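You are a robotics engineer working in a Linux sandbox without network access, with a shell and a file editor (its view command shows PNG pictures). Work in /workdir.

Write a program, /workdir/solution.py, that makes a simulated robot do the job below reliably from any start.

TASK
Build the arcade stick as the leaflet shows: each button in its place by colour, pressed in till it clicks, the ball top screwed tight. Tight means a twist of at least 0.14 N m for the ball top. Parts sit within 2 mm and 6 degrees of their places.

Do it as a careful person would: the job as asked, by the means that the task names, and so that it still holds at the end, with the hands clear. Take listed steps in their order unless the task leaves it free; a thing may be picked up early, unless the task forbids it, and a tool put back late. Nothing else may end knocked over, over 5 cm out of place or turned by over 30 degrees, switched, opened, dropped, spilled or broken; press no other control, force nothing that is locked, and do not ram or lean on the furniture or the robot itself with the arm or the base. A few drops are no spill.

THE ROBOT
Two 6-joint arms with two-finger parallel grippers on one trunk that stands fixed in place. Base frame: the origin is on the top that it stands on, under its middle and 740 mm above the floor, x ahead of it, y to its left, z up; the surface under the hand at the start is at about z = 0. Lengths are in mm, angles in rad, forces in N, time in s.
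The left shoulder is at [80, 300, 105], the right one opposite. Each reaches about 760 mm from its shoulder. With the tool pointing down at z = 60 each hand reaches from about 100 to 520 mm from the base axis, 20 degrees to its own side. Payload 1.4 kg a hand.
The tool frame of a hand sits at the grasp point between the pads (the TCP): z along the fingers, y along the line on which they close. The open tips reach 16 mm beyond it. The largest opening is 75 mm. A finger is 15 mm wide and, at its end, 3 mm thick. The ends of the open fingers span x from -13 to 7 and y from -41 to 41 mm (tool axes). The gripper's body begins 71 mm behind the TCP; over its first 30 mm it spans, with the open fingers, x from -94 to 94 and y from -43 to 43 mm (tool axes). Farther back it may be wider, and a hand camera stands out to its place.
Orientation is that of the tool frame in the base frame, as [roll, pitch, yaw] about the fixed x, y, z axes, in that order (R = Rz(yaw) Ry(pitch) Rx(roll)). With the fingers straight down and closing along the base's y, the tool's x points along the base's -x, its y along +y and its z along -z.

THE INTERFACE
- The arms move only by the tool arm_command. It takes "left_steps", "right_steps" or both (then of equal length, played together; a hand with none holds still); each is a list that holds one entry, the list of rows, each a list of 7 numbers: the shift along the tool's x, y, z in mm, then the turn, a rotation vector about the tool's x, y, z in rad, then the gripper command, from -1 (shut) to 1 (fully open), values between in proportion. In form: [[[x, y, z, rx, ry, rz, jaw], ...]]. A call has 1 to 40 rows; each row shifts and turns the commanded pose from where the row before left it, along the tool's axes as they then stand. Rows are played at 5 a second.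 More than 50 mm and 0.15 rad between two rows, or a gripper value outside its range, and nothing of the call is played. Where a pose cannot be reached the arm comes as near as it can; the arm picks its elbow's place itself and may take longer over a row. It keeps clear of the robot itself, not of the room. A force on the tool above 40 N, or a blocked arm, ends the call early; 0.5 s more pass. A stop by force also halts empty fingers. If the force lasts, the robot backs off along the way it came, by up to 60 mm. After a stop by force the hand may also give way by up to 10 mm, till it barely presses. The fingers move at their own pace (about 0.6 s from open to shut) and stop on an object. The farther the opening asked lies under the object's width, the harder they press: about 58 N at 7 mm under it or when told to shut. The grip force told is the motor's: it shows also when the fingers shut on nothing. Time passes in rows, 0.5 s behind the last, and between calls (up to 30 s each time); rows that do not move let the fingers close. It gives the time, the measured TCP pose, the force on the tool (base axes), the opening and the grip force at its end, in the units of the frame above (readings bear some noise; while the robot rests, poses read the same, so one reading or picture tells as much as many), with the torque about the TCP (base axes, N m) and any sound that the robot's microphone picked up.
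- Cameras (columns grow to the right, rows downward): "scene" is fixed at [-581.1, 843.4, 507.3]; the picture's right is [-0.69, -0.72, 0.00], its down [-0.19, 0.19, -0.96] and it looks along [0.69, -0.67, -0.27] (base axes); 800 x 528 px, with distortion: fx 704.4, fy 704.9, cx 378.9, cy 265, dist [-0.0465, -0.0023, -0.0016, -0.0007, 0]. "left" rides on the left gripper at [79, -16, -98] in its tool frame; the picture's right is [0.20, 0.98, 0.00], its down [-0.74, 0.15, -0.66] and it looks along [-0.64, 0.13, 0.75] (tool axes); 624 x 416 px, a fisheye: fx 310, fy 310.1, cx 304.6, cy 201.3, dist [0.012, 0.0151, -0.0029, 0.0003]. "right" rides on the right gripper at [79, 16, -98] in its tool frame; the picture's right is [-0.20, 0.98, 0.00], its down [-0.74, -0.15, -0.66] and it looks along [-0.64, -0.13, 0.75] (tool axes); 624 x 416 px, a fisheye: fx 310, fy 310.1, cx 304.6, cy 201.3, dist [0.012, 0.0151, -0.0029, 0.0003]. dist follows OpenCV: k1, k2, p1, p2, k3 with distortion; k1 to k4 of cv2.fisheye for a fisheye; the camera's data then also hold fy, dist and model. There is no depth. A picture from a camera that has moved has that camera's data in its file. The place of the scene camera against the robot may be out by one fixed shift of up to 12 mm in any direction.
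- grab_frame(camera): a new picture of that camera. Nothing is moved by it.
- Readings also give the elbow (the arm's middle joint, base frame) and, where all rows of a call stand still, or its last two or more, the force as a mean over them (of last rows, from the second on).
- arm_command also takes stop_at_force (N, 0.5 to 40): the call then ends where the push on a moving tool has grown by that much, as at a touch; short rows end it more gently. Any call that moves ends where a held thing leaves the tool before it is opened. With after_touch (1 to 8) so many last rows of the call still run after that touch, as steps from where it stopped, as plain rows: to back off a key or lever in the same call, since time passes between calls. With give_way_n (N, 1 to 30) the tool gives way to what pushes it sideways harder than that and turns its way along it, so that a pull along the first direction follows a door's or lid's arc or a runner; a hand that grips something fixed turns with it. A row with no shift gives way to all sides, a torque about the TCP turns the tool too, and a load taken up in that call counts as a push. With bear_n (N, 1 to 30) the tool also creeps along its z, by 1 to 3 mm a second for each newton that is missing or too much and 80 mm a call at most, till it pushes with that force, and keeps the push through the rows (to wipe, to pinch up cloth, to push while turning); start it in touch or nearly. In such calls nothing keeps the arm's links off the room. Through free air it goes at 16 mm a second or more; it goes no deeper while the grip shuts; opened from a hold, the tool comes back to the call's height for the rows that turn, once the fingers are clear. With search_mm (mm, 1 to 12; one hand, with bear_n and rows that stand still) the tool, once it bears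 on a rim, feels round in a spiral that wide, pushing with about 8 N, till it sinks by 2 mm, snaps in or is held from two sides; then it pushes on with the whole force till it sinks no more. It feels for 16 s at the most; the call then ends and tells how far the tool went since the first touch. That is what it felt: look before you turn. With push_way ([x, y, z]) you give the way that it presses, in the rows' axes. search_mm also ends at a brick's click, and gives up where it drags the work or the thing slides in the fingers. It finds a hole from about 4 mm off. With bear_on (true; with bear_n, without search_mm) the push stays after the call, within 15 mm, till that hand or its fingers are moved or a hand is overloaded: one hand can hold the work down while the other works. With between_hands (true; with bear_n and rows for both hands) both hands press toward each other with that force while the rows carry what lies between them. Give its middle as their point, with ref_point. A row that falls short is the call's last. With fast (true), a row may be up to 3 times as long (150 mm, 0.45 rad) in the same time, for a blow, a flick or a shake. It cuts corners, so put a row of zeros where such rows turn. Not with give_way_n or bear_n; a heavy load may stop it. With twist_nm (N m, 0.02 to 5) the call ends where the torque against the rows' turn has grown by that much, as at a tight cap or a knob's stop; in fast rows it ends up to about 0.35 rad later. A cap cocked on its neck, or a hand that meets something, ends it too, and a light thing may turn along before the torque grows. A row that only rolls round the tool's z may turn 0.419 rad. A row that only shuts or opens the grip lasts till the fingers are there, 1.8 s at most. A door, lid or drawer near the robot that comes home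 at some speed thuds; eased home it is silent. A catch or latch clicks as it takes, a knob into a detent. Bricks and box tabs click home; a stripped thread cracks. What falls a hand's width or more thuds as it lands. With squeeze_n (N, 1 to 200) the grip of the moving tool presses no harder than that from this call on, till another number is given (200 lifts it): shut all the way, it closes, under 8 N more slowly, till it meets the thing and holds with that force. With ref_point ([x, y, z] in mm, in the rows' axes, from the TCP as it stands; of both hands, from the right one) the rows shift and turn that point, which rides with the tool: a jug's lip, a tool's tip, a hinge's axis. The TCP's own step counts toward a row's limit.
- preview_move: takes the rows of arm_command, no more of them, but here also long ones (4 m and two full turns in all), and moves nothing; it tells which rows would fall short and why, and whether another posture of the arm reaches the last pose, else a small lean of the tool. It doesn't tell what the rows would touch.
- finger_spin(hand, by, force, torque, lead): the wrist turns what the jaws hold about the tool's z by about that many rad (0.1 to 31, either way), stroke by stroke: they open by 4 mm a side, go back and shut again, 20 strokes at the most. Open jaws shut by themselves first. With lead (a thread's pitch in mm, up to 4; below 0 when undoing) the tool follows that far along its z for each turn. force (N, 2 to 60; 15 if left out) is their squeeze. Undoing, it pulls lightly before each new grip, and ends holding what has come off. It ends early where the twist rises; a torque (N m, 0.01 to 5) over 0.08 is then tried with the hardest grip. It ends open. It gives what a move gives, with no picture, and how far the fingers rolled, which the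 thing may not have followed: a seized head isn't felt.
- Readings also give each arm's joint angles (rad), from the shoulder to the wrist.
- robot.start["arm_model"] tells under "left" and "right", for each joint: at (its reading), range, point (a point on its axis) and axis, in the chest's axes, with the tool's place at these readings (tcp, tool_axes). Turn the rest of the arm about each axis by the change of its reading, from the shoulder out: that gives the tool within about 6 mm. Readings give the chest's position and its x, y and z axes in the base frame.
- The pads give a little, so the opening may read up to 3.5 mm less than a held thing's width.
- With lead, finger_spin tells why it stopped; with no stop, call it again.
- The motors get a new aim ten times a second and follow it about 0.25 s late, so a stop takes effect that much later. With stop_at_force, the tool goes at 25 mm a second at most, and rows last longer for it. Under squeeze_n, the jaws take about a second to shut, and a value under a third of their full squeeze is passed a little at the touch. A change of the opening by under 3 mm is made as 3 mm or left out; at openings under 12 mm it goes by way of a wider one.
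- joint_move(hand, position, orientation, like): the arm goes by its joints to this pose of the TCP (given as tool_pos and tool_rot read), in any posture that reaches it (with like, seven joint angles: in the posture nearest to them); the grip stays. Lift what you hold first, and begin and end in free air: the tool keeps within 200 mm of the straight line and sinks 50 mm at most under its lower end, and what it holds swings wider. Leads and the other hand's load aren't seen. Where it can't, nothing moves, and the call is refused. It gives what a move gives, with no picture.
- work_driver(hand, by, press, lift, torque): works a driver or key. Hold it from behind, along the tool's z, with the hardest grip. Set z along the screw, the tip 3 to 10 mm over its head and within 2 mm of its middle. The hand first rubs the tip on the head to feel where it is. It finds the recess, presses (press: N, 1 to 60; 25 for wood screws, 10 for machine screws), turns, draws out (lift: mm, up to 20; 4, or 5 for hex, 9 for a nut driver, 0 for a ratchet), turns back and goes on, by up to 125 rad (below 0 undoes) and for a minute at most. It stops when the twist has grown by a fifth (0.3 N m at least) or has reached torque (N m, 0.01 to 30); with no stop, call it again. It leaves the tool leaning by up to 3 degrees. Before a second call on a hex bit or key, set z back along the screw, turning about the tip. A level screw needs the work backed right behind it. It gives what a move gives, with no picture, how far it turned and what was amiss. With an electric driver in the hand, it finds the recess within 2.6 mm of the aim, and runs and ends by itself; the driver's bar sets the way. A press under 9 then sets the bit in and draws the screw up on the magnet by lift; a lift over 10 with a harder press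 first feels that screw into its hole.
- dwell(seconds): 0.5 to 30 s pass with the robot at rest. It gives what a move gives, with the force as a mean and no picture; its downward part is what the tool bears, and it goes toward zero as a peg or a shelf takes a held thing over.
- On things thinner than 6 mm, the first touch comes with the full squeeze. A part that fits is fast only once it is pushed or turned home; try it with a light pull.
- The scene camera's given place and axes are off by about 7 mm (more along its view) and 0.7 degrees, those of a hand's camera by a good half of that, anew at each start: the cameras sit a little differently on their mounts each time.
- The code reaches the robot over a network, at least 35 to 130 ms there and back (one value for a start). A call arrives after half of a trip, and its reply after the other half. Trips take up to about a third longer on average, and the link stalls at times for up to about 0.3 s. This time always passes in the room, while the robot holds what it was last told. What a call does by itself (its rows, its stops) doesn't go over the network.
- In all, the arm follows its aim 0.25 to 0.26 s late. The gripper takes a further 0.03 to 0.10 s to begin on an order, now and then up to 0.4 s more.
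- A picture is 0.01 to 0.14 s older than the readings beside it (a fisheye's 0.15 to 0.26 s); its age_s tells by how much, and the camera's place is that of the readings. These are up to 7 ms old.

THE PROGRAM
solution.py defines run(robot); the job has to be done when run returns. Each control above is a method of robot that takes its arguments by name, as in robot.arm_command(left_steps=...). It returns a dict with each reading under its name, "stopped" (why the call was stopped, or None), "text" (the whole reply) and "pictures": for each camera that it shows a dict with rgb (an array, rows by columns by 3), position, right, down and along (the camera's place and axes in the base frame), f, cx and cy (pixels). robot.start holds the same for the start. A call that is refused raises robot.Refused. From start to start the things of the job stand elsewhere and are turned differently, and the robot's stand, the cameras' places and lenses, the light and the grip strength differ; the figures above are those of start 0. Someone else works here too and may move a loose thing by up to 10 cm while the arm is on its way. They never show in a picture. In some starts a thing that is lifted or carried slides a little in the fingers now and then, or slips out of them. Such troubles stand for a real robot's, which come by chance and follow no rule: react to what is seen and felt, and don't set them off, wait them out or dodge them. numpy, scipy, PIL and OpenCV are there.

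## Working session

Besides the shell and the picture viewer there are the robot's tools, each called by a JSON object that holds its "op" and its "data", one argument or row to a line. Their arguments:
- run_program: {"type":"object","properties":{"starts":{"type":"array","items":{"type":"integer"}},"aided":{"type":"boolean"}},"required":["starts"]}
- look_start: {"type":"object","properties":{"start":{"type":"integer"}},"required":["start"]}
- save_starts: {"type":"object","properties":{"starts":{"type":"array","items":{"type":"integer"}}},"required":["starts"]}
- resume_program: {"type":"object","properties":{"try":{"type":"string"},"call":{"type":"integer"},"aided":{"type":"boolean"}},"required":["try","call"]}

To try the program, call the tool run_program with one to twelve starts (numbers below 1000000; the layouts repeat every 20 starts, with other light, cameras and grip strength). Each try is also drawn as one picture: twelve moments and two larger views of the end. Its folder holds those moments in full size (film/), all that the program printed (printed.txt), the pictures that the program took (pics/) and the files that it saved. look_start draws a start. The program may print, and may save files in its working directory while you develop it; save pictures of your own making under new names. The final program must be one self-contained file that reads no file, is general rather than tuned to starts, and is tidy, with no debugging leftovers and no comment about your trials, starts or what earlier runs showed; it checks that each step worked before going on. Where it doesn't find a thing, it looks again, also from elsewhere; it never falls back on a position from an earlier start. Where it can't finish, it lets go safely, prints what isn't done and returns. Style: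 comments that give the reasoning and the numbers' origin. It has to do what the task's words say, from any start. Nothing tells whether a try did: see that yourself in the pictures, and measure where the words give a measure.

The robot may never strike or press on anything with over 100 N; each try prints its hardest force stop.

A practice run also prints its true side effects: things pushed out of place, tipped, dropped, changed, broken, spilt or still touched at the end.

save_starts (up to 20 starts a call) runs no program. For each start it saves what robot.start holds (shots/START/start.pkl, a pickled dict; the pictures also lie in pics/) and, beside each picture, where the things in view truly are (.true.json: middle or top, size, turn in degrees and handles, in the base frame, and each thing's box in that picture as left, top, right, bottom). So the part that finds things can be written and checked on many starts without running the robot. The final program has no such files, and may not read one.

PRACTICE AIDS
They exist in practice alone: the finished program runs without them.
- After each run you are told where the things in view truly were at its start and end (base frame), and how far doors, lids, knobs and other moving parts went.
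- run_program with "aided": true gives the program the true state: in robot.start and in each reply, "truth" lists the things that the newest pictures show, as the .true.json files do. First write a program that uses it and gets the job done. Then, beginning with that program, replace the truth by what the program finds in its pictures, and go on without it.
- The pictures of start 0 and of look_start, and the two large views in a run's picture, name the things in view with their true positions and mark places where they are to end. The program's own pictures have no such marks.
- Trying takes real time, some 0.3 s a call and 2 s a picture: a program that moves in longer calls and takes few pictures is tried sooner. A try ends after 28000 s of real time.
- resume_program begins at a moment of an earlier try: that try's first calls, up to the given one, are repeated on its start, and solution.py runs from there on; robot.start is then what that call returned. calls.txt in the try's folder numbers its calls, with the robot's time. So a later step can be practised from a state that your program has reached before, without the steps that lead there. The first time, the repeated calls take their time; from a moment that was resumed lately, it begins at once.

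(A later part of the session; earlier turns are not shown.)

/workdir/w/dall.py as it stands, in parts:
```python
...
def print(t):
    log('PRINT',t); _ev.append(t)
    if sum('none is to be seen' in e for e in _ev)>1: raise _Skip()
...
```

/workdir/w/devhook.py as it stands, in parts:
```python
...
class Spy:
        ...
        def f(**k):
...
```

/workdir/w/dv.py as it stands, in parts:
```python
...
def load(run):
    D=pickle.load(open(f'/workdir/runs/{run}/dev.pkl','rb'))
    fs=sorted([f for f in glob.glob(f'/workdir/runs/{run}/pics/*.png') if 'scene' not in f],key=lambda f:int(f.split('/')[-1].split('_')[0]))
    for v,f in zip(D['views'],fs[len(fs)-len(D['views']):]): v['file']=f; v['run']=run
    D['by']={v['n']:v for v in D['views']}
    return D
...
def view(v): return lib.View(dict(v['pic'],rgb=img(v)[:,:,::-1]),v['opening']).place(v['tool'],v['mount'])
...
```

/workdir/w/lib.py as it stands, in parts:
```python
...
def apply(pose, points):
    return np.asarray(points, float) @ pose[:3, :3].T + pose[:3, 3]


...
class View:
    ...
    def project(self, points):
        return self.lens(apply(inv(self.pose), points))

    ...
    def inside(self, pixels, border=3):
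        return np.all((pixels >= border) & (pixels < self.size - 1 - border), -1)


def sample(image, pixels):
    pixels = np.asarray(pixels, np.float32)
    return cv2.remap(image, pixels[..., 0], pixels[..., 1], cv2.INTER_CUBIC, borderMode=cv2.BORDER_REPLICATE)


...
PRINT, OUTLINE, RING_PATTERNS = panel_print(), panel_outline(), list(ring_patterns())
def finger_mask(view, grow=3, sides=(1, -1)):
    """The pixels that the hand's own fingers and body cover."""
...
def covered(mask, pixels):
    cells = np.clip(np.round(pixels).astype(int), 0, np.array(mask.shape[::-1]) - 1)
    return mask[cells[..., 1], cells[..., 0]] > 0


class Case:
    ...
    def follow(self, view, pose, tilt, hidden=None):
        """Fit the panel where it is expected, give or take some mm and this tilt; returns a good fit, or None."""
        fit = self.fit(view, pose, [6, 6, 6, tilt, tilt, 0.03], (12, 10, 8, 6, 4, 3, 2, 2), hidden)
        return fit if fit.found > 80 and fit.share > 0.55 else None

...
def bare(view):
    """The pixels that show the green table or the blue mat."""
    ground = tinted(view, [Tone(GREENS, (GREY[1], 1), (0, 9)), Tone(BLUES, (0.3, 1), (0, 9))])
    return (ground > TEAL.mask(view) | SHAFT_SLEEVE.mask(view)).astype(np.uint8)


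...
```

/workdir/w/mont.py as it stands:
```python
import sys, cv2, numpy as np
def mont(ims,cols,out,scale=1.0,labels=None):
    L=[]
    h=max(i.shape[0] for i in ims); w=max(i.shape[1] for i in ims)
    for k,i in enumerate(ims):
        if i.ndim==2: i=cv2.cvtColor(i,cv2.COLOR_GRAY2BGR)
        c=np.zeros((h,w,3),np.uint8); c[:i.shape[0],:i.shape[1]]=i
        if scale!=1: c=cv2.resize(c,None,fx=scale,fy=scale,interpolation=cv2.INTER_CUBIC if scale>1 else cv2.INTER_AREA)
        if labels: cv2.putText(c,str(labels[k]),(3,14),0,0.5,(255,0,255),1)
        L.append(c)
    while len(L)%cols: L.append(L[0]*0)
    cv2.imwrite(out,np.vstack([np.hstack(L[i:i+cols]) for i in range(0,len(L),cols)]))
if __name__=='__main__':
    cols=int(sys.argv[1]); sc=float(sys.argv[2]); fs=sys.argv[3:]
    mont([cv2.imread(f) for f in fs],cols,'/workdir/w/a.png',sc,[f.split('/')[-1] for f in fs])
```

```bash
cd /workdir; cp -r src /tmp/src_024; cat build.py; ls w; cat w/h5.py; cat w/h4.py; cat w/hb.py; cat w/trace.py; cat w/drop.py; cat w/dall.py; cat w/ed.py
```

```text
import glob,sys
src='\n\n'.join(open(f).read() for f in sorted(glob.glob('/workdir/src/[0-9]*.py')))
open('/workdir/w/lib.py','w').write(src)
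if len(sys.argv)>1:
    extra='' if sys.argv[1]=='final' else '\n\n'+open('/workdir/w/devhook.py').read()+''.join('\n\n'+open(f'/workdir/w/{a}.py').read() for a in sys.argv[1:])
    open('/workdir/solution.py','w').write(src+extra)
V.npy
__pycache__
a.png
a1.py
a2.py
a3.py
a4.py
a5.py
a6.py
b.png
b1.py
b2.py
b3.py
b4.py
b5.py
b6.py
b7.py
b8.py
b9.py
bexp.py
blobs.pkl
blobs_011_start0.pkl
blobs_011_start13.pkl
blobshow.py
blobstat.py
bs.sh
c.png
c1.py
c2.py
c3.py
c4.py
c4_006_start0.pkl
c4_006_start10.pkl
c4_006_start13.pkl
cam.py
d1.py
d2.py
d3.py
d4.py
d5.py
dall.py
devhook.py
drop.py
ds.py
dv.py
e1.py
e2.py
e3.py
e4.py
e5.py
e6.py
ed.py
exp.py
exp2.py
exp3.py
exp4.py
exp5.py
exp6.py
expbase.py
exph.py
f1.py
f2.py
f3.py
f4.py
fit_004_start1.pkl
fit_004_start13.pkl
fit_004_start4.pkl
g1.py
h1.py
h2.py
h3.py
h4.py
h5.py
h6.py
h7.py
hb.py
ip.py
jumps.py
kin.py
lib.py
m.sh
maps.py
mock.py
mont.py
mosaic.png
o.png
pan.py
pc.py
piv.py
pix.py
pv.py
rad.py
scenes.png
sh.sh
shaft.py
show.sh
st.py
strip.py
t.py
t1.py
t14.py
t2.py
t3.py
t4.py
t5.py
t6.py
t7.py
tr.sh
trace.py
wexp.py
wv.py
wv2.py
"""replay of the unknown-axis measurements of buttons from close by: h5.py half"""
from dv import *; from lib import *; import lib,glob,os,sys
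cv2.setNumThreads(1)
if not os.path.exists('/tmp/ms.pkl'):
    S=[]
    for d in sorted(glob.glob('../runs/02[34]_*')+glob.glob('../runs/018_*')):
        run=d.split('/')[-1]; D=load(run); seen=set()
        for r in D['rec']:
            if r['what']=='measure' and 'button' in r['kind'] and r['true'] is not None:
                v=D['by'][r['n']]; p=apply(r['case'],r['true']); e=(v['tool']@v['mount'])[:3,3]-p; key=(r['kind'],*np.round(p/10))
                if norm(p-r['pose'][:3,3])<14 and norm(e)<200 and unit(e)[2]>.56 and v['tool'][2,3]-p[2]>28 and key not in seen: seen.add(key); S.append((run,{k:x for k,x in v.items() if k!='truth'},r,p))
    pickle.dump(S,open('/tmp/ms.pkl','wb'))
S=pickle.load(open('/tmp/ms.pkl','rb')); bad=[]
for run,v,r,p in S[int(sys.argv[1])::int(sys.argv[2])]:
    kind=[k for k in KINDS if k.name==r['kind']][0]; B=Bench(); B.case.pose=B.mat=r['case']; V=view(v)
    P=Part(kind,V.on_level(V.project(p),r['floor']+16),r['floor'],V,0); B.measure(P); t=np.degrees(angle_between(P.pose[:3,2],UP))
    if abs(t-r['tilt'])>6.5 or not P.sure: bad.append(f"{run[1:3]}/{run[9:]}:{r['n']} {kind.name[:3]} {t:.0f}/{r['tilt']} m{P.match:.2f}")
print(len(S),len(bad),' | '.join(bad))
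"""cap_seen statistics over recorded in_place views"""
from dv import *; from lib import *; import lib,glob,os
cv2.setNumThreads(1)
F=lib.Fit; last=[]
class G(F):
    def __init__(s,*a,**k): super().__init__(*a,**k); last[:]=[s]
lib.Fit=G
if not os.path.exists('/tmp/ip.pkl'):
    S=[]
    for d in sorted(glob.glob('../runs/02[34]_*')+glob.glob('../runs/018_*')):
        run=d.split('/')[-1]; D=load(run); C=Case(); C.pose=D['case']; tc=None
        for v in D['views']:
            for t in v['truth']:
                if 'case' in t['name']: tc=np.r_[t['centre'][:2],56]
            if 'in_place' in v['where'] and v['tag'][1] is not None:
                name,h=v['tag']; C.filled=set(range(h)); f=C.follow(view(v),C.pose,.003) or C.search(view(v))
                if f: S.append((run,{k:x for k,x in v.items() if k!='truth'},f.case,any(name in t['name'] and norm(t['centre']-tc-HOLES[h]+7.5*UP)<3 for t in v['truth'])))
    pickle.dump(S,open('/tmp/ip.pkl','wb'))
R=[]
for run,v,case,true in pickle.load(open('/tmp/ip.pkl','rb')):
    name,h=v['tag']; kind=[k for k in KINDS if k.name==name][0]; V=view(v); pose=case@frame(place=HOLES[h]+9*UP+kind.shape.foot)
    s=cap_seen(V,kind,pose); px=V.project(apply(pose,-kind.shape.foot+7*circle(24)-[[2*UP],[8*UP]])); c=covered(kind.wide_mask(V),px).mean(1); b=np.median(sample(V.tones[2],px),1)
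    R.append((name[:3],true,s,*c,*b,last[0].share))
    if s!=true: print(run,v['n'],name[:3],true,c,b,round(last[0].share,2))
for n in ('whi','pur','tea','red','yel'):
    for t in (True,False):
        A=np.array([r[3:] for r in R if r[0]==n and r[1]==t]); print(n,t,len(A),np.percentile(A,0 if t else 100,0),np.percentile(A,10 if t else 90,0))
"""bench rebuilt from a run's first survey views"""
from dv import *; from lib import *
def bench(run):
    D=load(run); B=Bench(); B.case.pose=D['case']; V=[]
    import types
    H={h:Hand(types.SimpleNamespace(start=D['start']),h,B) for h in('left','right')}
    for v in D['views']:
        h=H[v['h']]; h.errors=D['errors'][h.name]; h.mount=v['mount']
        if v['tag']=='prep' and 'survey' in v['where']: V.append(view(v).place(h.true_tool(v['motors']),h.mount))
    B.map_out(V); return D,B,H
def _truth(robot,name,p):
    T=robot.truth or []
    for t in T:
        if 'case' in t['name']: robot.tcase=frame(rot(np.radians(t['yaw']+90)*UP),[t['centre'][0],t['centre'][1],56])
    c=robot.__dict__.get('tcase')
    L=[t for t in T if name in t['name']]
    if c is None or not L: return None,None
    t=min(L,key=lambda t:norm(apply(inv(c),t['centre'])-p))
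    return apply(inv(c),t['centre']),t
def _wrap(cls,name,after=None,before=None):
    f=getattr(cls,name)
    def g(self,*a,**k):
        if before: before(self,*a,**k)
        try: r=f(self,*a,**k)
        except Trouble as e:
            if not hasattr(e,'told'): e.told=1; log('TROUBLE in',name,e)
            raise
        if after: after(self,r,*a,**k)
        return r
    setattr(cls,name,g)
_J=[]; _REC=[]
def _r(v,n=1): return np.round(v,n).tolist()
def _hp(h,T):
    q=h.motors_for(T); return f"{h.name[0].upper()} {_r(T[:3,3],0)} pitch {np.arcsin(-T[2,0]):.2f} roll {np.arcsin(T[2,1]):.2f} j6 {q[5]:.1f} slack {h.slack(q):.2f}"
def _ax(T): a=unit(np.r_[-T[:2,0],0]); return np.array([a,np.cross(UP,a),UP])
_wrap(Job,'__init__',lambda s,r,*a:_J.append(s))
def _prep(s,r):
    log('case',_r(s.case.pose[:3,3]),'leaflet',_r(apply(inv(s.case.pose),s.bench.leaflet[:3,3])),_r(np.degrees(s.bench.leaflet[1,0])),'true',_truth(s.robot,'leaflet',UP)[0],'clutter',len(s.bench.clutter),'spots',len(s.bench.spots))
    for h in s.hands: log(h.name,_r(h.errors[:12]*1000,0),_r(h.errors[12:15]),_r(h.errors[15:17]*1000,0))
    log('parts',len(s.bench.parts),[(p.kind.name[:6],*_r(p.place[:2],0)) for p in s.bench.parts])
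_wrap(Job,'prepare',_prep)
def _do(s,step): s.robot.tag=(step.kind.name,step.hole); log('=====',step.kind.name,step.hole,'t',s.hand.reply.get('time'))
_wrap(Job,'do',before=_do)
_Sinit=Sighting.__init__
def _S2(s,*a,**k): _Sinit(s,*a,**k); Sighting.last=s
Sighting.__init__=_S2
def _meas(s,r,part,*a,**k):
    v=part.view; C=s.case.pose; p=apply(inv(C),part.place); rb=_J[0].robot; keep=rb.truth
    rec=[x for x in _VIEWS if x['n']==v.n][0]; rb.truth=rec['truth']; t,T=_truth(rb,part.kind.name,p); rb.truth=keep; g=Sighting.last
    _REC.append(dict(what='measure',n=v.n,kind=part.kind.name,pose=part.pose,raw=g.pose,floor=part.floor,case=C,tool=v.tool,true=t,tilt=T and T['tilt'],sure=r))
    if r or 'notice' not in [f.name for f in _tb.extract_stack()]: log(f' meas {part.kind.name[:5]} v{v.n} d{norm(part.place-v.pose[:3,3]):.0f}',r,f'{g.match:.2f}',_r(part.place,0),f'tilt {np.degrees(angle_between(g.pose[:3,2],UP)):.0f}/{T and T["tilt"]}','err',t is not None and _r(_ax(v.tool)@(p-t)))
_wrap(Bench,'measure',_meas)
_wrap(Hand,'travel',before=lambda s,T:log(' travel',_hp(s,T)))
_wrap(Hand,'pick_up',lambda s,r,k,p:log(' grip',s.opening,'moved',_r(step_between(gripped(p),s.held)[:3]),round(outline_fit.last.share,2),_r(s.held[:3,3]),_r(s.held[:3,2],2),'F',_r(s.reading('wrist_force'))))
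_wrap(Job,'fetch',lambda s,r,*a:r or log(' NOT DIRECT'))
_wrap(Job,'in_place',lambda s,r,step:log(' in_place',r,_truth(s.robot,step.kind.name,step.seat)[0]))
_wrap(Job,'press',lambda s,r,step:log(' pressed'))
for _n in ('set_down','insert','screw','recover'): _wrap(Job,_n,before=lambda s,*a,_n=_n:log(' ',_n))
_wrap(Job,'search',before=lambda s,*a:log(' SEARCH'))
_of=outline_fit
def outline_fit(*a,**k):
    f=_of(*a,**k); outline_fit.last=f; return f
def _loc(s,r):
    C,P=r; t,T=_truth(s.robot,s.kind.name,P[:3,3]); f=outline_fit.last; B=_ax(inv(C)@s.tool)
    seat=min([x.seat for x in STEPS],key=lambda x:norm((x-P[:3,3])[:2]))
    _REC.append(dict(what='locate',n=_VIEWS[-1]['n'],kind=s.kind.name,taken=s.taken,held=s.held,case=C,part=P,true=t,tilt=T and T['tilt'],filled=set(s.bench.case.filled)))
    log(f'  loc {f.share:.2f} foot',_r(B@(apply(P,s.kind.shape.foot)-seat)),'slid',_r(step_between(s.taken,s.held)[:3]),f'tilt {np.degrees(angle_between(P[:3,2],UP)):.0f}/{T and T["tilt"]}','err',t is not None and _r(B@(P[:3,3]-t)),'Fz',s.reading('wrist_force')[2])
_wrap(Hand,'locate',_loc)
_TW=[]
_wrap(Hand,'slide',lambda s,r,*a:'work_over' in [f.name for f in _tb.extract_stack()] and log('  wo',round(s.push,1),*(lambda t,T:(t,T and T['tilt']))(*_truth(s.robot,'washer',SHAFT))))
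def _snd(s,r,*a,**k):
    st=[f.name for f in _tb.extract_stack()]
    if 'twist_nm' in k or 'tighten' in st and 'wind_back' not in st:
        T=_truth(s.robot,'ball',SHAFT)[1]; _TW.append(f'{s.reading("moment")[2]*100:.0f}'+'!'*bool(r)+(f'@{T.get("yaw",0):.0f}' if T and (r or 'tighten' in st) else ''))
_wrap(Arm,'send',_snd)
def _tw(): t=' '.join(_TW); _TW.clear(); return t
_wrap(Job,'ball_height',lambda s,r,*a:log('  ball',r and round(r,1),round(outline_fit.last.share,2),_truth(s.robot,'ball',SHAFT)[0],'Mz',_tw()))
_wrap(Job,'screw',lambda s,r,*a:log('  tight',_tw()))
_run=run
def run(robot):
    robot=Spy(robot)
    try: _run(robot)
    except Exception: log(_tb.format_exc()); print(_tb.format_exc()[-400:])
    log('END',_J[0].hand.reply.get('time'))
    dev_save(robot,case=_J[0].case.pose,rec=_REC,errors={h.name:h.errors for h in _J[0].hands})
# dev: drop each listed kind once while it is carried
import random as _rnd
_DROP=set()
_trav=Hand.travel
def _trav2(s,T):
    if 'insert' in [f.name for f in _tb.extract_stack()] and s.robot.tag in _DROP:
        _DROP.discard(s.robot.tag); r=_rnd.Random(str(s.reply['time'])+str(s.aim))
        path=s.spaced(s.route(s.lifted(T))); k=r.randint(2,min(len(path)-1,30))
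        cm=[s.aim+s.lead,*np.clip(np.array(path[:k+1])+s.lead,*s.limits.T)]; P=[s.chain(q)[0] for q in cm]
        rows=[[*map(float,step_between(a,b)),-1 if i<k-1 else .4] for i,(a,b) in enumerate(zip(P,P[1:]))]
        s.reply=s.robot.arm_command(**{f"{s.name}_steps":[rows]}); s.aim=cm[-1]-s.lead; s.jaw=52; s.parked=False
        log('DROPPED at',_r(s.tool[:3,3],0)); raise Trouble('dropped on purpose')
    return _trav(s,T)
Hand.travel=_trav2
_pp=Job.prepare
def _pp2(s):
    _pp(s); r=_rnd.Random(str(s.case.pose))
    for k in r.sample(range(10),6)+[10,11,12]: _DROP.add((STEPS[k].kind.name,STEPS[k].hole))
Job.prepare=_pp2
_ev=[]
class _Skip(Exception): pass
def print(t):
    log('PRINT',t); _ev.append(t)
    if sum('none is to be seen' in e for e in _ev)>1: raise _Skip()
_do1=Job.do
def _do2(s,step):
    _ev.clear()
    try: _do1(s,step)
    except (_Skip,Trouble): _bi.print('FAILED',step.kind.name,step.hole,_N[0]); log('FAILED'); _ev.clear(); s.finish(step)
Job.do=_do2
import glob
def sub(tag,old,new,count=1):
    p=glob.glob(f'/workdir/src/{tag}*.py')[0]; s=open(p).read()
    assert old in s,(tag,old[:60]); open(p,'w').write(s.replace(old,new) if count==0 else s.replace(old,new,count))
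def span(tag,a,b,new):
    p=glob.glob(f'/workdir/src/{tag}*.py')[0]; s=open(p).read()
    i=s.index(a); j=s.index(b,i+1) if b else len(s); open(p,'w').write(s[:i]+new+s[j:])
```

```bash
cd /workdir; cat w/tr.sh; grep -n "=====\|PRINT\|FAILED\|DROPPED" runs/024_start157/dev.txt | tail -42 | cut -c1-150
```

```text
# tr.sh RUN FROMCALL NLINES : compact log from a call number on
awk -v n=$2 '{k=substr($1,2)+0} k>=n' /workdir/runs/$1/dev.txt | grep -v "${V:- loc \|recover$\|insert$\|PRINT\| wo }" | sed "s/^\[\([0-9]*\) [0-9]*s\]/\1/; s/np.float64//g; s/  */ /g; s/\.0\([],]\)/\1/g; s/, / /g; s/ roll -*0.00//; s/ slack.*//; s/> arm_command {}/>/" | cut -c1-${W:-105} | head -$3
67:[136 302s] PRINT yellow button: dropped on purpose
80:[161 346s] PRINT yellow button: the right arm stopped: stopped in row 4 (right hand): the held thing left the tool; the commanded pose is now the m
103:[203 437s] ===== red button 4 t 335.2
113:[214 462s] DROPPED at [385.0, 64.0, 161.0]
115:[214 462s] PRINT red button: dropped on purpose
136:[254 536s] ===== purple button 5 t 413.4
156:[279 599s] ===== red button 6 t 452.4
164:[290 625s] DROPPED at [347.0, -9.0, 145.0]
166:[290 625s] PRINT red button: dropped on purpose
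186:[328 694s] ===== purple button 7 t 528.0
192:[336 709s] DROPPED at [299.0, -138.0, 148.0]
194:[336 709s] PRINT purple button: dropped on purpose
216:[378 791s] ===== yellow button 8 t 611.9
223:[386 808s] DROPPED at [314.0, -71.0, 149.0]
225:[386 808s] PRINT yellow button: dropped on purpose
250:[477 983s] ===== teal button 9 t 760.3
256:[486 1003s] DROPPED at [414.0, 132.0, 146.0]
258:[486 1003s] PRINT teal button: dropped on purpose
286:[537 1122s] ===== shaft sleeve None t 875.6
295:[548 1142s] DROPPED at [383.0, 240.0, 145.0]
297:[548 1142s] PRINT shaft sleeve: dropped on purpose
308:[571 1193s] PRINT shaft sleeve: the jaws stand at 0 mm
313:[586 1226s] PRINT shaft sleeve: the panel is not to be seen
317:[601 1253s] PRINT shaft sleeve: the panel is not to be seen
321:[616 1282s] PRINT shaft sleeve: the panel is not to be seen
325:[631 1311s] PRINT shaft sleeve: the panel is not to be seen
329:[646 1342s] PRINT shaft sleeve: the panel is not to be seen
333:[661 1371s] PRINT shaft sleeve: the panel is not to be seen
337:[676 1400s] PRINT shaft sleeve: the panel is not to be seen
341:[691 1429s] PRINT shaft sleeve: the panel is not to be seen
345:[706 1463s] PRINT shaft sleeve: the panel is not to be seen
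349:[721 1493s] PRINT shaft sleeve: the panel is not to be seen
351:[721 1493s] FAILED
352:[722 1497s] ===== dust washer None t 1188.2
358:[730 1513s] DROPPED at [292.0, 200.0, 138.0]
360:[730 1513s] PRINT dust washer: dropped on purpose
365:[745 1540s] PRINT dust washer: the case has been moved
387:[784 1631s] ===== ball top None t 1286.6
394:[793 1651s] DROPPED at [343.0, -31.0, 152.0]
396:[793 1651s] PRINT ball top: dropped on purpose
443:[885 1816s] PRINT ball top: it does not go into its place
508:[1086 2302s] PRINT The arcade stick is built.
```

```bash
cd /workdir; W=150 sh w/tr.sh 024_start157 548 22; W=150 sh w/tr.sh 024_start157 730 14; grep -h "meas \(dust\|shaft\|white\)" runs/02[1-4]*/dev.txt | awk '{ if ($0 ~ /, (5[5-9]|6[0-9]|7[0-9]|8[0-9])\.0\] tilt/) print }' | sed 's/np.float64//g; s/^\[[0-9]* [0-9]*s\] *meas//' | cut -c1-110 | head -60
```

```text
548 > [391.1 240.9 146.2] F [0 -0.9 -0.6] M [-0.09 0.01 -0.01] w 51.8 0.0 ['heard: thud'] 
548 DROPPED at [383 240 145]
548 TROUBLE in insert dropped on purpose
553 meas shaft v553 d359 True 1.23 [331 -51 62] tilt 80/0 err [286.5 206.7 45.2]
559 meas shaft v559 d365 True 1.38 [393 297 17] tilt 0/0 err [-0.4 -0.6 -0.3]
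561 travel L [331 124 130] pitch 0.30 j6 0.1
563 in_place False [ 50. 264. -39.]
564 travel R [321 -59 102] pitch 0.90 j6 -0.1
566 meas shaft v566 d141 False 0.44 [331 -51 62] tilt 77/0 err [-262 -237 45.2]
568 meas shaft v568 d130 False 0.52 [331 -51 62] tilt 85/0 err [-257.6 -241.8 45.2]
570 > arm_command {'squeeze_n': 200} [333.4 -45.4 91.1] F [-8.9 -8.4 15.2] M [-0.07 0.11 -0.13] w 19.8 0.0 ['heard: pop pop'] 
571 TROUBLE in pick_up the jaws stand at 0 mm
572 > [137.4 -20.6 253.9] F [0.3 -1.3 -1.8] M [0.01 0 0.03] w 28.1 0.0 ['heard: thud'] 
584 travel R [333 113 127] pitch 0.50 j6 0.1
586 TROUBLE in in_place the panel is not to be seen
599 travel R [333 113 127] pitch 0.50 j6 0.1
601 TROUBLE in in_place the panel is not to be seen
614 travel R [333 113 127] pitch 0.50 j6 0.1
616 TROUBLE in in_place the panel is not to be seen
629 travel R [333 113 127] pitch 0.50 j6 0.1
631 TROUBLE in in_place the panel is not to be seen
644 travel R [333 113 127] pitch 0.50 j6 0.1
730 DROPPED at [292 200 138]
730 TROUBLE in insert dropped on purpose
735 meas dust v735 d367 True 1.59 [272 233 5] tilt 2/0 err [14.9 9.8 -0.1]
743 travel L [335 127 130] pitch 0.30 j6 -0.5
745 TROUBLE in in_place the case has been moved
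758 travel L [294 97 130] pitch 0.30 j6 -0.0
760 in_place False [-67.19 215.97 -51. ]
760 travel L [270 233 50] pitch -0.00 j6 0.1
762 meas dust v762 d169 True 1.60 [272 234 5] tilt 1/0 err [-0.4 0.8 0.5]
764 meas dust v764 d145 True 1.61 [272 234 5] tilt 1/0 err [-0.2 1 0.2]
767 grip 34.3 moved [-1.7 -0 -0.7] 0.9 [-1 -0 15] [0.01 0.01 -1] F [0.4 -0.5 -1.3]
767 travel L [292 99 115] pitch 0.49 roll 0.01 j6 -0.0
782 travel L [292 96 130] pitch 0.30 j6 0.5
784 in_place True [-2.94 88.25 1. ]
 white v167 d369 True 1.48 [408.0, -24.0, 72.0] tilt 30/0 err [27.0, 15.4, 24.3]
 white v177 d148 False 0.54 [408.0, -24.0, 72.0] tilt 108/0 err [30.8, -4.3, 24.3]
 white v232 d364 True 1.49 [408.0, -25.0, 72.0] tilt 30/0 err [27.5, 16.1, 24.3]
 white v243 d154 False 0.57 [408.0, -25.0, 72.0] tilt 2/0 err [-31.9, -0.1, 24.3]
 white v248 d320 True 1.25 [406.0, -35.0, 72.0] tilt 27/0 err [-25.5, 33.9, 24.4]
 white v258 d147 False 0.47 [406.0, -35.0, 72.0] tilt 105/0 err [-39.5, -15.6, 24.4]
 white v263 d317 True 1.23 [408.0, -38.0, 73.0] tilt 27/0 err [-29.1, 34.3, 24.6]
 white v275 d144 False 0.51 [408.0, -38.0, 73.0] tilt 2/0 err [-14.7, -42.5, 24.6]
 white v330 d342 True 1.36 [407.0, -35.0, 73.0] tilt 24/0 err [-27.4, 31.8, 24.6]
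 white v340 d145 False 0.53 [407.0, -35.0, 73.0] tilt 100/0 err [-40.9, 9.6, 24.6]
 white v395 d340 True 1.37 [409.0, -38.0, 73.0] tilt 23/0 err [-31.2, 31.5, 24.6]
 white v405 d150 False 0.59 [409.0, -38.0, 73.0] tilt 94/0 err [10.7, -43.0, 24.6]
 white v475 d342 True 1.33 [407.0, -35.0, 73.0] tilt 24/0 err [-27.4, 31.4, 24.6]
 white v486 d161 False 0.73 [407.0, -35.0, 73.0] tilt 5/0 err [39.3, -13.8, 24.6]
 white v632 d364 True 1.48 [408.0, -24.0, 72.0] tilt 31/0 err [27.0, 15.5, 24.2]
 white v642 d169 False 0.62 [408.0, -24.0, 72.0] tilt 1/0 err [-29.9, -8.5, 24.2]
 white v697 d364 True 1.48 [407.0, -24.0, 72.0] tilt 31/0 err [27.2, 15.3, 24.3]
 white v707 d150 False 0.60 [407.0, -24.0, 72.0] tilt 102/0 err [26.9, 15.9, 24.3]
 white v775 d339 True 1.31 [409.0, -36.0, 73.0] tilt 21/0 err [-29.2, 31.5, 24.6]
 white v786 d164 False 0.69 [409.0, -36.0, 73.0] tilt 5/0 err [32.6, 28.0, 24.6]
 white v856 d363 True 1.48 [407.0, -24.0, 72.0] tilt 31/0 err [27.2, 15.4, 24.3]
 white v866 d152 False 0.10 [407.0, -24.0, 72.0] tilt 157/0 err [9.9, -29.7, 24.3]
 white v921 d364 True 1.48 [407.0, -24.0, 72.0] tilt 31/0 err [27.2, 15.5, 24.2]
 white v931 d165 False 0.65 [407.0, -24.0, 72.0] tilt 8/0 err [31.2, 2.1, 24.2]
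 white v986 d365 True 1.48 [408.0, -24.0, 72.0] tilt 31/0 err [27.1, 15.5, 24.3]
 white v996 d172 False 0.67 [408.0, -24.0, 72.0] tilt 6/0 err [30.6, 6.1, 24.3]
 white v1016 d349 True 1.22 [407.0, -22.0, 72.0] tilt 35/0 err [25.6, 14.9, 24.1]
 white v1026 d170 False 0.71 [407.0, -22.0, 72.0] tilt 6/0 err [26.0, -14.2, 24.1]
 white v1081 d366 True 1.49 [411.0, -22.0, 72.0] tilt 30/0 err [23.3, 16.8, 24.2]
 white v1092 d142 False 0.13 [411.0, -22.0, 72.0] tilt 159/0 err [1.0, -28.7, 24.2]
 white v1147 d342 True 1.29 [407.0, -34.0, 73.0] tilt 24/0 err [-26.4, 31.3, 24.6]
 white v1157 d151 False 0.53 [407.0, -34.0, 73.0] tilt 101/0 err [-28.3, 29.5, 24.6]
 white v1177 d331 True 1.27 [407.0, -0.0, 72.0] tilt 26/0 err [-0.2, 9.5, 24.5]
 white v1187 d148 False 0.96 [407.0, -0.0, 72.0] tilt 7/0 err [-8.1, 4.8, 24.5]
 white v1242 d337 True 1.29 [409.0, -37.0, 72.0] tilt 23/0 err [-29.7, 31.7, 24.5]
 white v1252 d152 False 0.81 [409.0, -37.0, 72.0] tilt 5/0 err [30.3, -31.1, 24.5]
 white v1307 d342 True 1.39 [408.0, -36.0, 73.0] tilt 23/0 err [-29.2, 31.2, 24.6]
 white v1317 d164 False -0.05 [408.0, -36.0, 73.0] tilt 29/0 err [-15.8, 39.7, 24.6]
 white v1337 d319 True 1.23 [406.0, -36.0, 72.0] tilt 27/0 err [-25.6, 34.3, 24.4]
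 white v1347 d165 False 0.99 [406.0, -36.0, 72.0] tilt 17/0 err [37.8, -20.1, 24.4]
 white v1352 d314 True 1.21 [408.0, -37.0, 72.0] tilt 27/0 err [-27.8, 34.5, 24.3]
 white v1362 d163 False 0.62 [408.0, -37.0, 72.0] tilt 1/0 err [12.7, -42.4, 24.3]
 white v1417 d341 True 1.26 [408.0, -36.0, 73.0] tilt 23/0 err [-29.3, 31.8, 24.6]
 white v1427 d162 False 0.46 [408.0, -36.0, 73.0] tilt 82/0 err [-34.8, 25.7, 24.6]
 white v1432 d320 True 1.25 [408.0, -37.0, 72.0] tilt 27/0 err [-27.9, 33.7, 24.5]
 white v1445 d179 False 1.13 [408.0, -37.0, 72.0] tilt 11/0 err [27.8, 33.8, 24.5]
 white v1500 d365 True 1.48 [410.0, -23.0, 72.0] tilt 31/0 err [24.5, 16.5, 24.1]
 white v1510 d167 False 0.58 [410.0, -23.0, 72.0] tilt 2/0 err [-1.7, -29.5, 24.1]
 white v1528 d316 True 1.20 [408.0, -37.0, 72.0] tilt 27/0 err [-28.3, 34.2, 24.3]
 white v1538 d165 False -0.02 [408.0, -37.0, 72.0] tilt 1/0 err [-23.9, 37.4, 24.3]
 white v1608 d340 True 1.40 [409.0, -36.0, 73.0] tilt 22/0 err [-29.8, 31.3, 24.6]
 white v1619 d172 False 0.84 [409.0, -36.0, 73.0] tilt 22/0 err [-31.7, -29.4, 24.6]
 white v1674 d366 True 1.48 [410.0, -22.0, 72.0] tilt 30/0 err [23.9, 16.5, 24.3]
 white v1684 d160 False 0.81 [410.0, -22.0, 72.0] tilt 93/0 err [18.0, -22.8, 24.3]
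 white v1739 d364 True 1.48 [408.0, -24.0, 72.0] tilt 31/0 err [26.3, 15.8, 24.3]
 white v1749 d178 False 1.08 [408.0, -24.0, 72.0] tilt 13/0 err [-30.0, -6.2, 24.3]
 white v1819 d369 True 1.47 [410.0, -23.0, 72.0] tilt 30/0 err [24.4, 16.2, 24.2]
 white v1829 d149 False 0.21 [410.0, -23.0, 72.0] tilt 17/0 err [-9.6, -27.7, 24.2]
 white v1884 d364 True 1.50 [410.0, -23.0, 72.0] tilt 30/0 err [25.1, 16.8, 24.2]
 white v1895 d158 False 0.31 [410.0, -23.0, 72.0] tilt 5/0 err [23.2, -19.4, 24.2]
```

```bash
cd /workdir/w; cat dv.py; cat devhook.py; cat h7.py | head -30
```

```text
import pickle,cv2,numpy as np,glob
from mont import mont
import lib
np.set_printoptions(precision=2,suppress=True,linewidth=200)
def load(run):
    D=pickle.load(open(f'/workdir/runs/{run}/dev.pkl','rb'))
    fs=sorted([f for f in glob.glob(f'/workdir/runs/{run}/pics/*.png') if 'scene' not in f],key=lambda f:int(f.split('/')[-1].split('_')[0]))
    for v,f in zip(D['views'],fs[len(fs)-len(D['views']):]): v['file']=f; v['run']=run
    D['by']={v['n']:v for v in D['views']}
    return D
def img(v): return cv2.imread(v['file'])
def view(v): return lib.View(dict(v['pic'],rgb=img(v)[:,:,::-1]),v['opening']).place(v['tool'],v['mount'])
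def crop(im,uv,r,s):
    c=cv2.getRectSubPix(im,(2*r,2*r),(float(round(uv[0]))-.5,float(round(uv[1]))-.5)); return cv2.resize(c,None,fx=s,fy=s,interpolation=cv2.INTER_CUBIC)
def draw(im,V,shape,pose,c0,r,s,col=(0,255,0)):
    pts=shape.contour(lib.inv(pose)[:3,3])[0]; uv=V.lens(lib.apply(pose,pts))
    for q in (uv-np.round(c0)+r+.5)*s-.5: cv2.circle(im,(int(round(q[0])),int(round(q[1]))),1 if s>2 else 0,col,-1)
# ---- development only
import pickle as _pk, time as _tm, builtins as _bi, traceback as _tb
np.set_printoptions(precision=2,suppress=True,linewidth=200)
_LOGF=open('dev.txt','w'); _T0=_tm.time(); _N=[0]; _VIEWS=[]
def log(*a):
    _bi.print(f'[{_N[0]} {_tm.time()-_T0:.0f}s]',*a,file=_LOGF,flush=True)
class Spy:
    def __init__(s,r): s.r=r; s.start=r.start; s.Refused=r.Refused; s.truth=r.start.get('truth'); s.pic=None; s.calls=[]; s.loud=False; s.tag='prep'
    def __getattr__(s,n):
        def f(**k):
            r=getattr(s.r,n)(**k); _N[0]+=1
            if r.get('truth'): s.truth=r['truth']
            if n=='grab_frame': s.pic=r['pictures'][k['camera']]
            else:
                s.calls.append((_N[0],n,k,{a:b for a,b in r.items() if a not in('pictures','truth')}))
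                extra=[l for l in r['text'].split('\n') if not l.startswith(('left_','right_','time','chest','head','left joints','right joints'))]
                h='left' if 'left_steps' in k or k.get('hand')=='left' else 'right'
                if extra or r.get('stopped') or s.loud: log('   >',n,{a:b for a,b in k.items() if 'steps' not in a},r.get(h+'_tool_pos'),'F',r.get(h+'_wrist_force'),'M',r.get(h+'_moment'),'w',r.get(h+'_gripper_width'),r.get(h+'_grasp_force'),extra,r.get('stopped') or '')
            return r
        return f
_look=Arm.look
def _look2(self,*a,**k):
    v=_look(self,*a,**k); v.n=_N[0]
    _VIEWS.append(dict(n=_N[0],h=self.name,pic={a:b for a,b in self.robot.pic.items() if a!='rgb'},tool=v.tool,mount=self.mount,opening=v.opening,truth=self.robot.truth,motors=self.aim.copy(),errors=self.errors.copy(),where=[f.name for f in _tb.extract_stack()[-5:-1]],tag=getattr(self.robot,'tag',None)))
    return v
Arm.look=_look2
def dev_save(robot,**k): _pk.dump(dict(views=_VIEWS,calls=robot.calls,start={a:b for a,b in robot.start.items() if a!='pictures'},**k),open('dev.pkl','wb'))
from dv import *; from lib import *
seen={}
for run,v,case,true in pickle.load(open('/tmp/ip.pkl','rb')):
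    name,h=v['tag']
    if true and 'white' in name and (run,v['h']) not in seen:
        V=view(v); cap=np.median(sample(V.rgb,V.project(apply(case,HOLES[h]+7*UP+6*circle(24)))[None])[0],0)
        px=V.project(apply(case,np.vstack([c+(r+1.7)*circle(20) for c,r in zip(HOLES,HOLE_RADII)]))); px=px[V.inside(px)&~covered(finger_mask(V),px)]
        ring=np.median(sample(V.rgb,px[None])[0],0); seen[run,v['h']]=np.r_[(cap/cap[1])[[0,2]],(ring/ring[1])[[0,2]]]
A=np.array(list(seen.values())); print(len(A)); print('cap r,b | ring r,b'); print(np.percentile(A,[0,10,50,90,100],0)); print(np.percentile(A[:,:2]/A[:,2:],[0,10,50,90,100],0).T); print([(k,x) for k,x in seen.items() if '151' in k[0]])
```

```bash
cd /workdir/w; cat > h8.py <<'E'
"""colour casts per camera from the calibration views"""
from dv import *; from lib import *; import glob
cv2.setNumThreads(1)
R={}
for d in sorted(glob.glob('../runs/02[1-4]_*')+glob.glob('../runs/018_*')):
    run=d.split('/')[-1]
    try: D=load(run)
    except Exception: continue
    C=Case(); C.pose=D['case']
    for h in ('left','right'):
        W=[];T=[]
        for v in [v for v in D['views'] if v['tag']=='prep' and v['h']==h and 'survey' not in v['where']][1::2]:
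            V=view(v); f=C.follow(V,C.pose,.03)
            if not f: continue
            px=V.project(apply(f.case,PRINT[0]+1.3*PRINT[1])); px=px[V.inside(px)&~covered(finger_mask(V),px)]
            W.append(np.median(sample(V.rgb,px[None])[0],0))
            hue,s,b=V.tones; m=(bare(V)>0)&(hue<195); m2=(bare(V)>0)&(hue>195); T.append([np.median(hue[m]),np.median(s[m]),np.median(hue[m2]),np.median(s[m2])])
        if W: w=np.median(W,0); R[run,h]=np.r_[w/w.mean(),w[1],np.ptp(W/np.mean(W,1)[:,None],axis=0).max(),np.nanmedian(T,0)]
pickle.dump(R,open('/tmp/wb.pkl','wb'))
A=np.array(list(R.values())); np.set_printoptions(precision=3); print(len(A)); print(np.percentile(A,[0,5,25,50,75,95,100],0))
E
python3 h8.py 2>&1 | tail -12
```

```text
70
[[  0.915   0.975   0.955 109.488   0.001 122.668   0.233 204.419   0.702]
 [  0.931   0.982   0.994 131.21    0.004 136.518   0.266 205.324   0.72 ]
 [  0.952   0.987   1.017 146.876   0.006 144.674   0.295 206.344   0.742]
 [  0.975   0.992   1.031 160.27    0.009 149.557   0.311 206.923   0.753]
 [  0.994   0.997   1.058 168.944   0.013 155.963   0.328 207.539   0.763]
 [  1.018   1.006   1.081 193.383   0.017 161.257   0.347 209.051   0.775]
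 [  1.061   1.013   1.093 207.368   0.02  165.73    0.365 209.627   0.782]]
```

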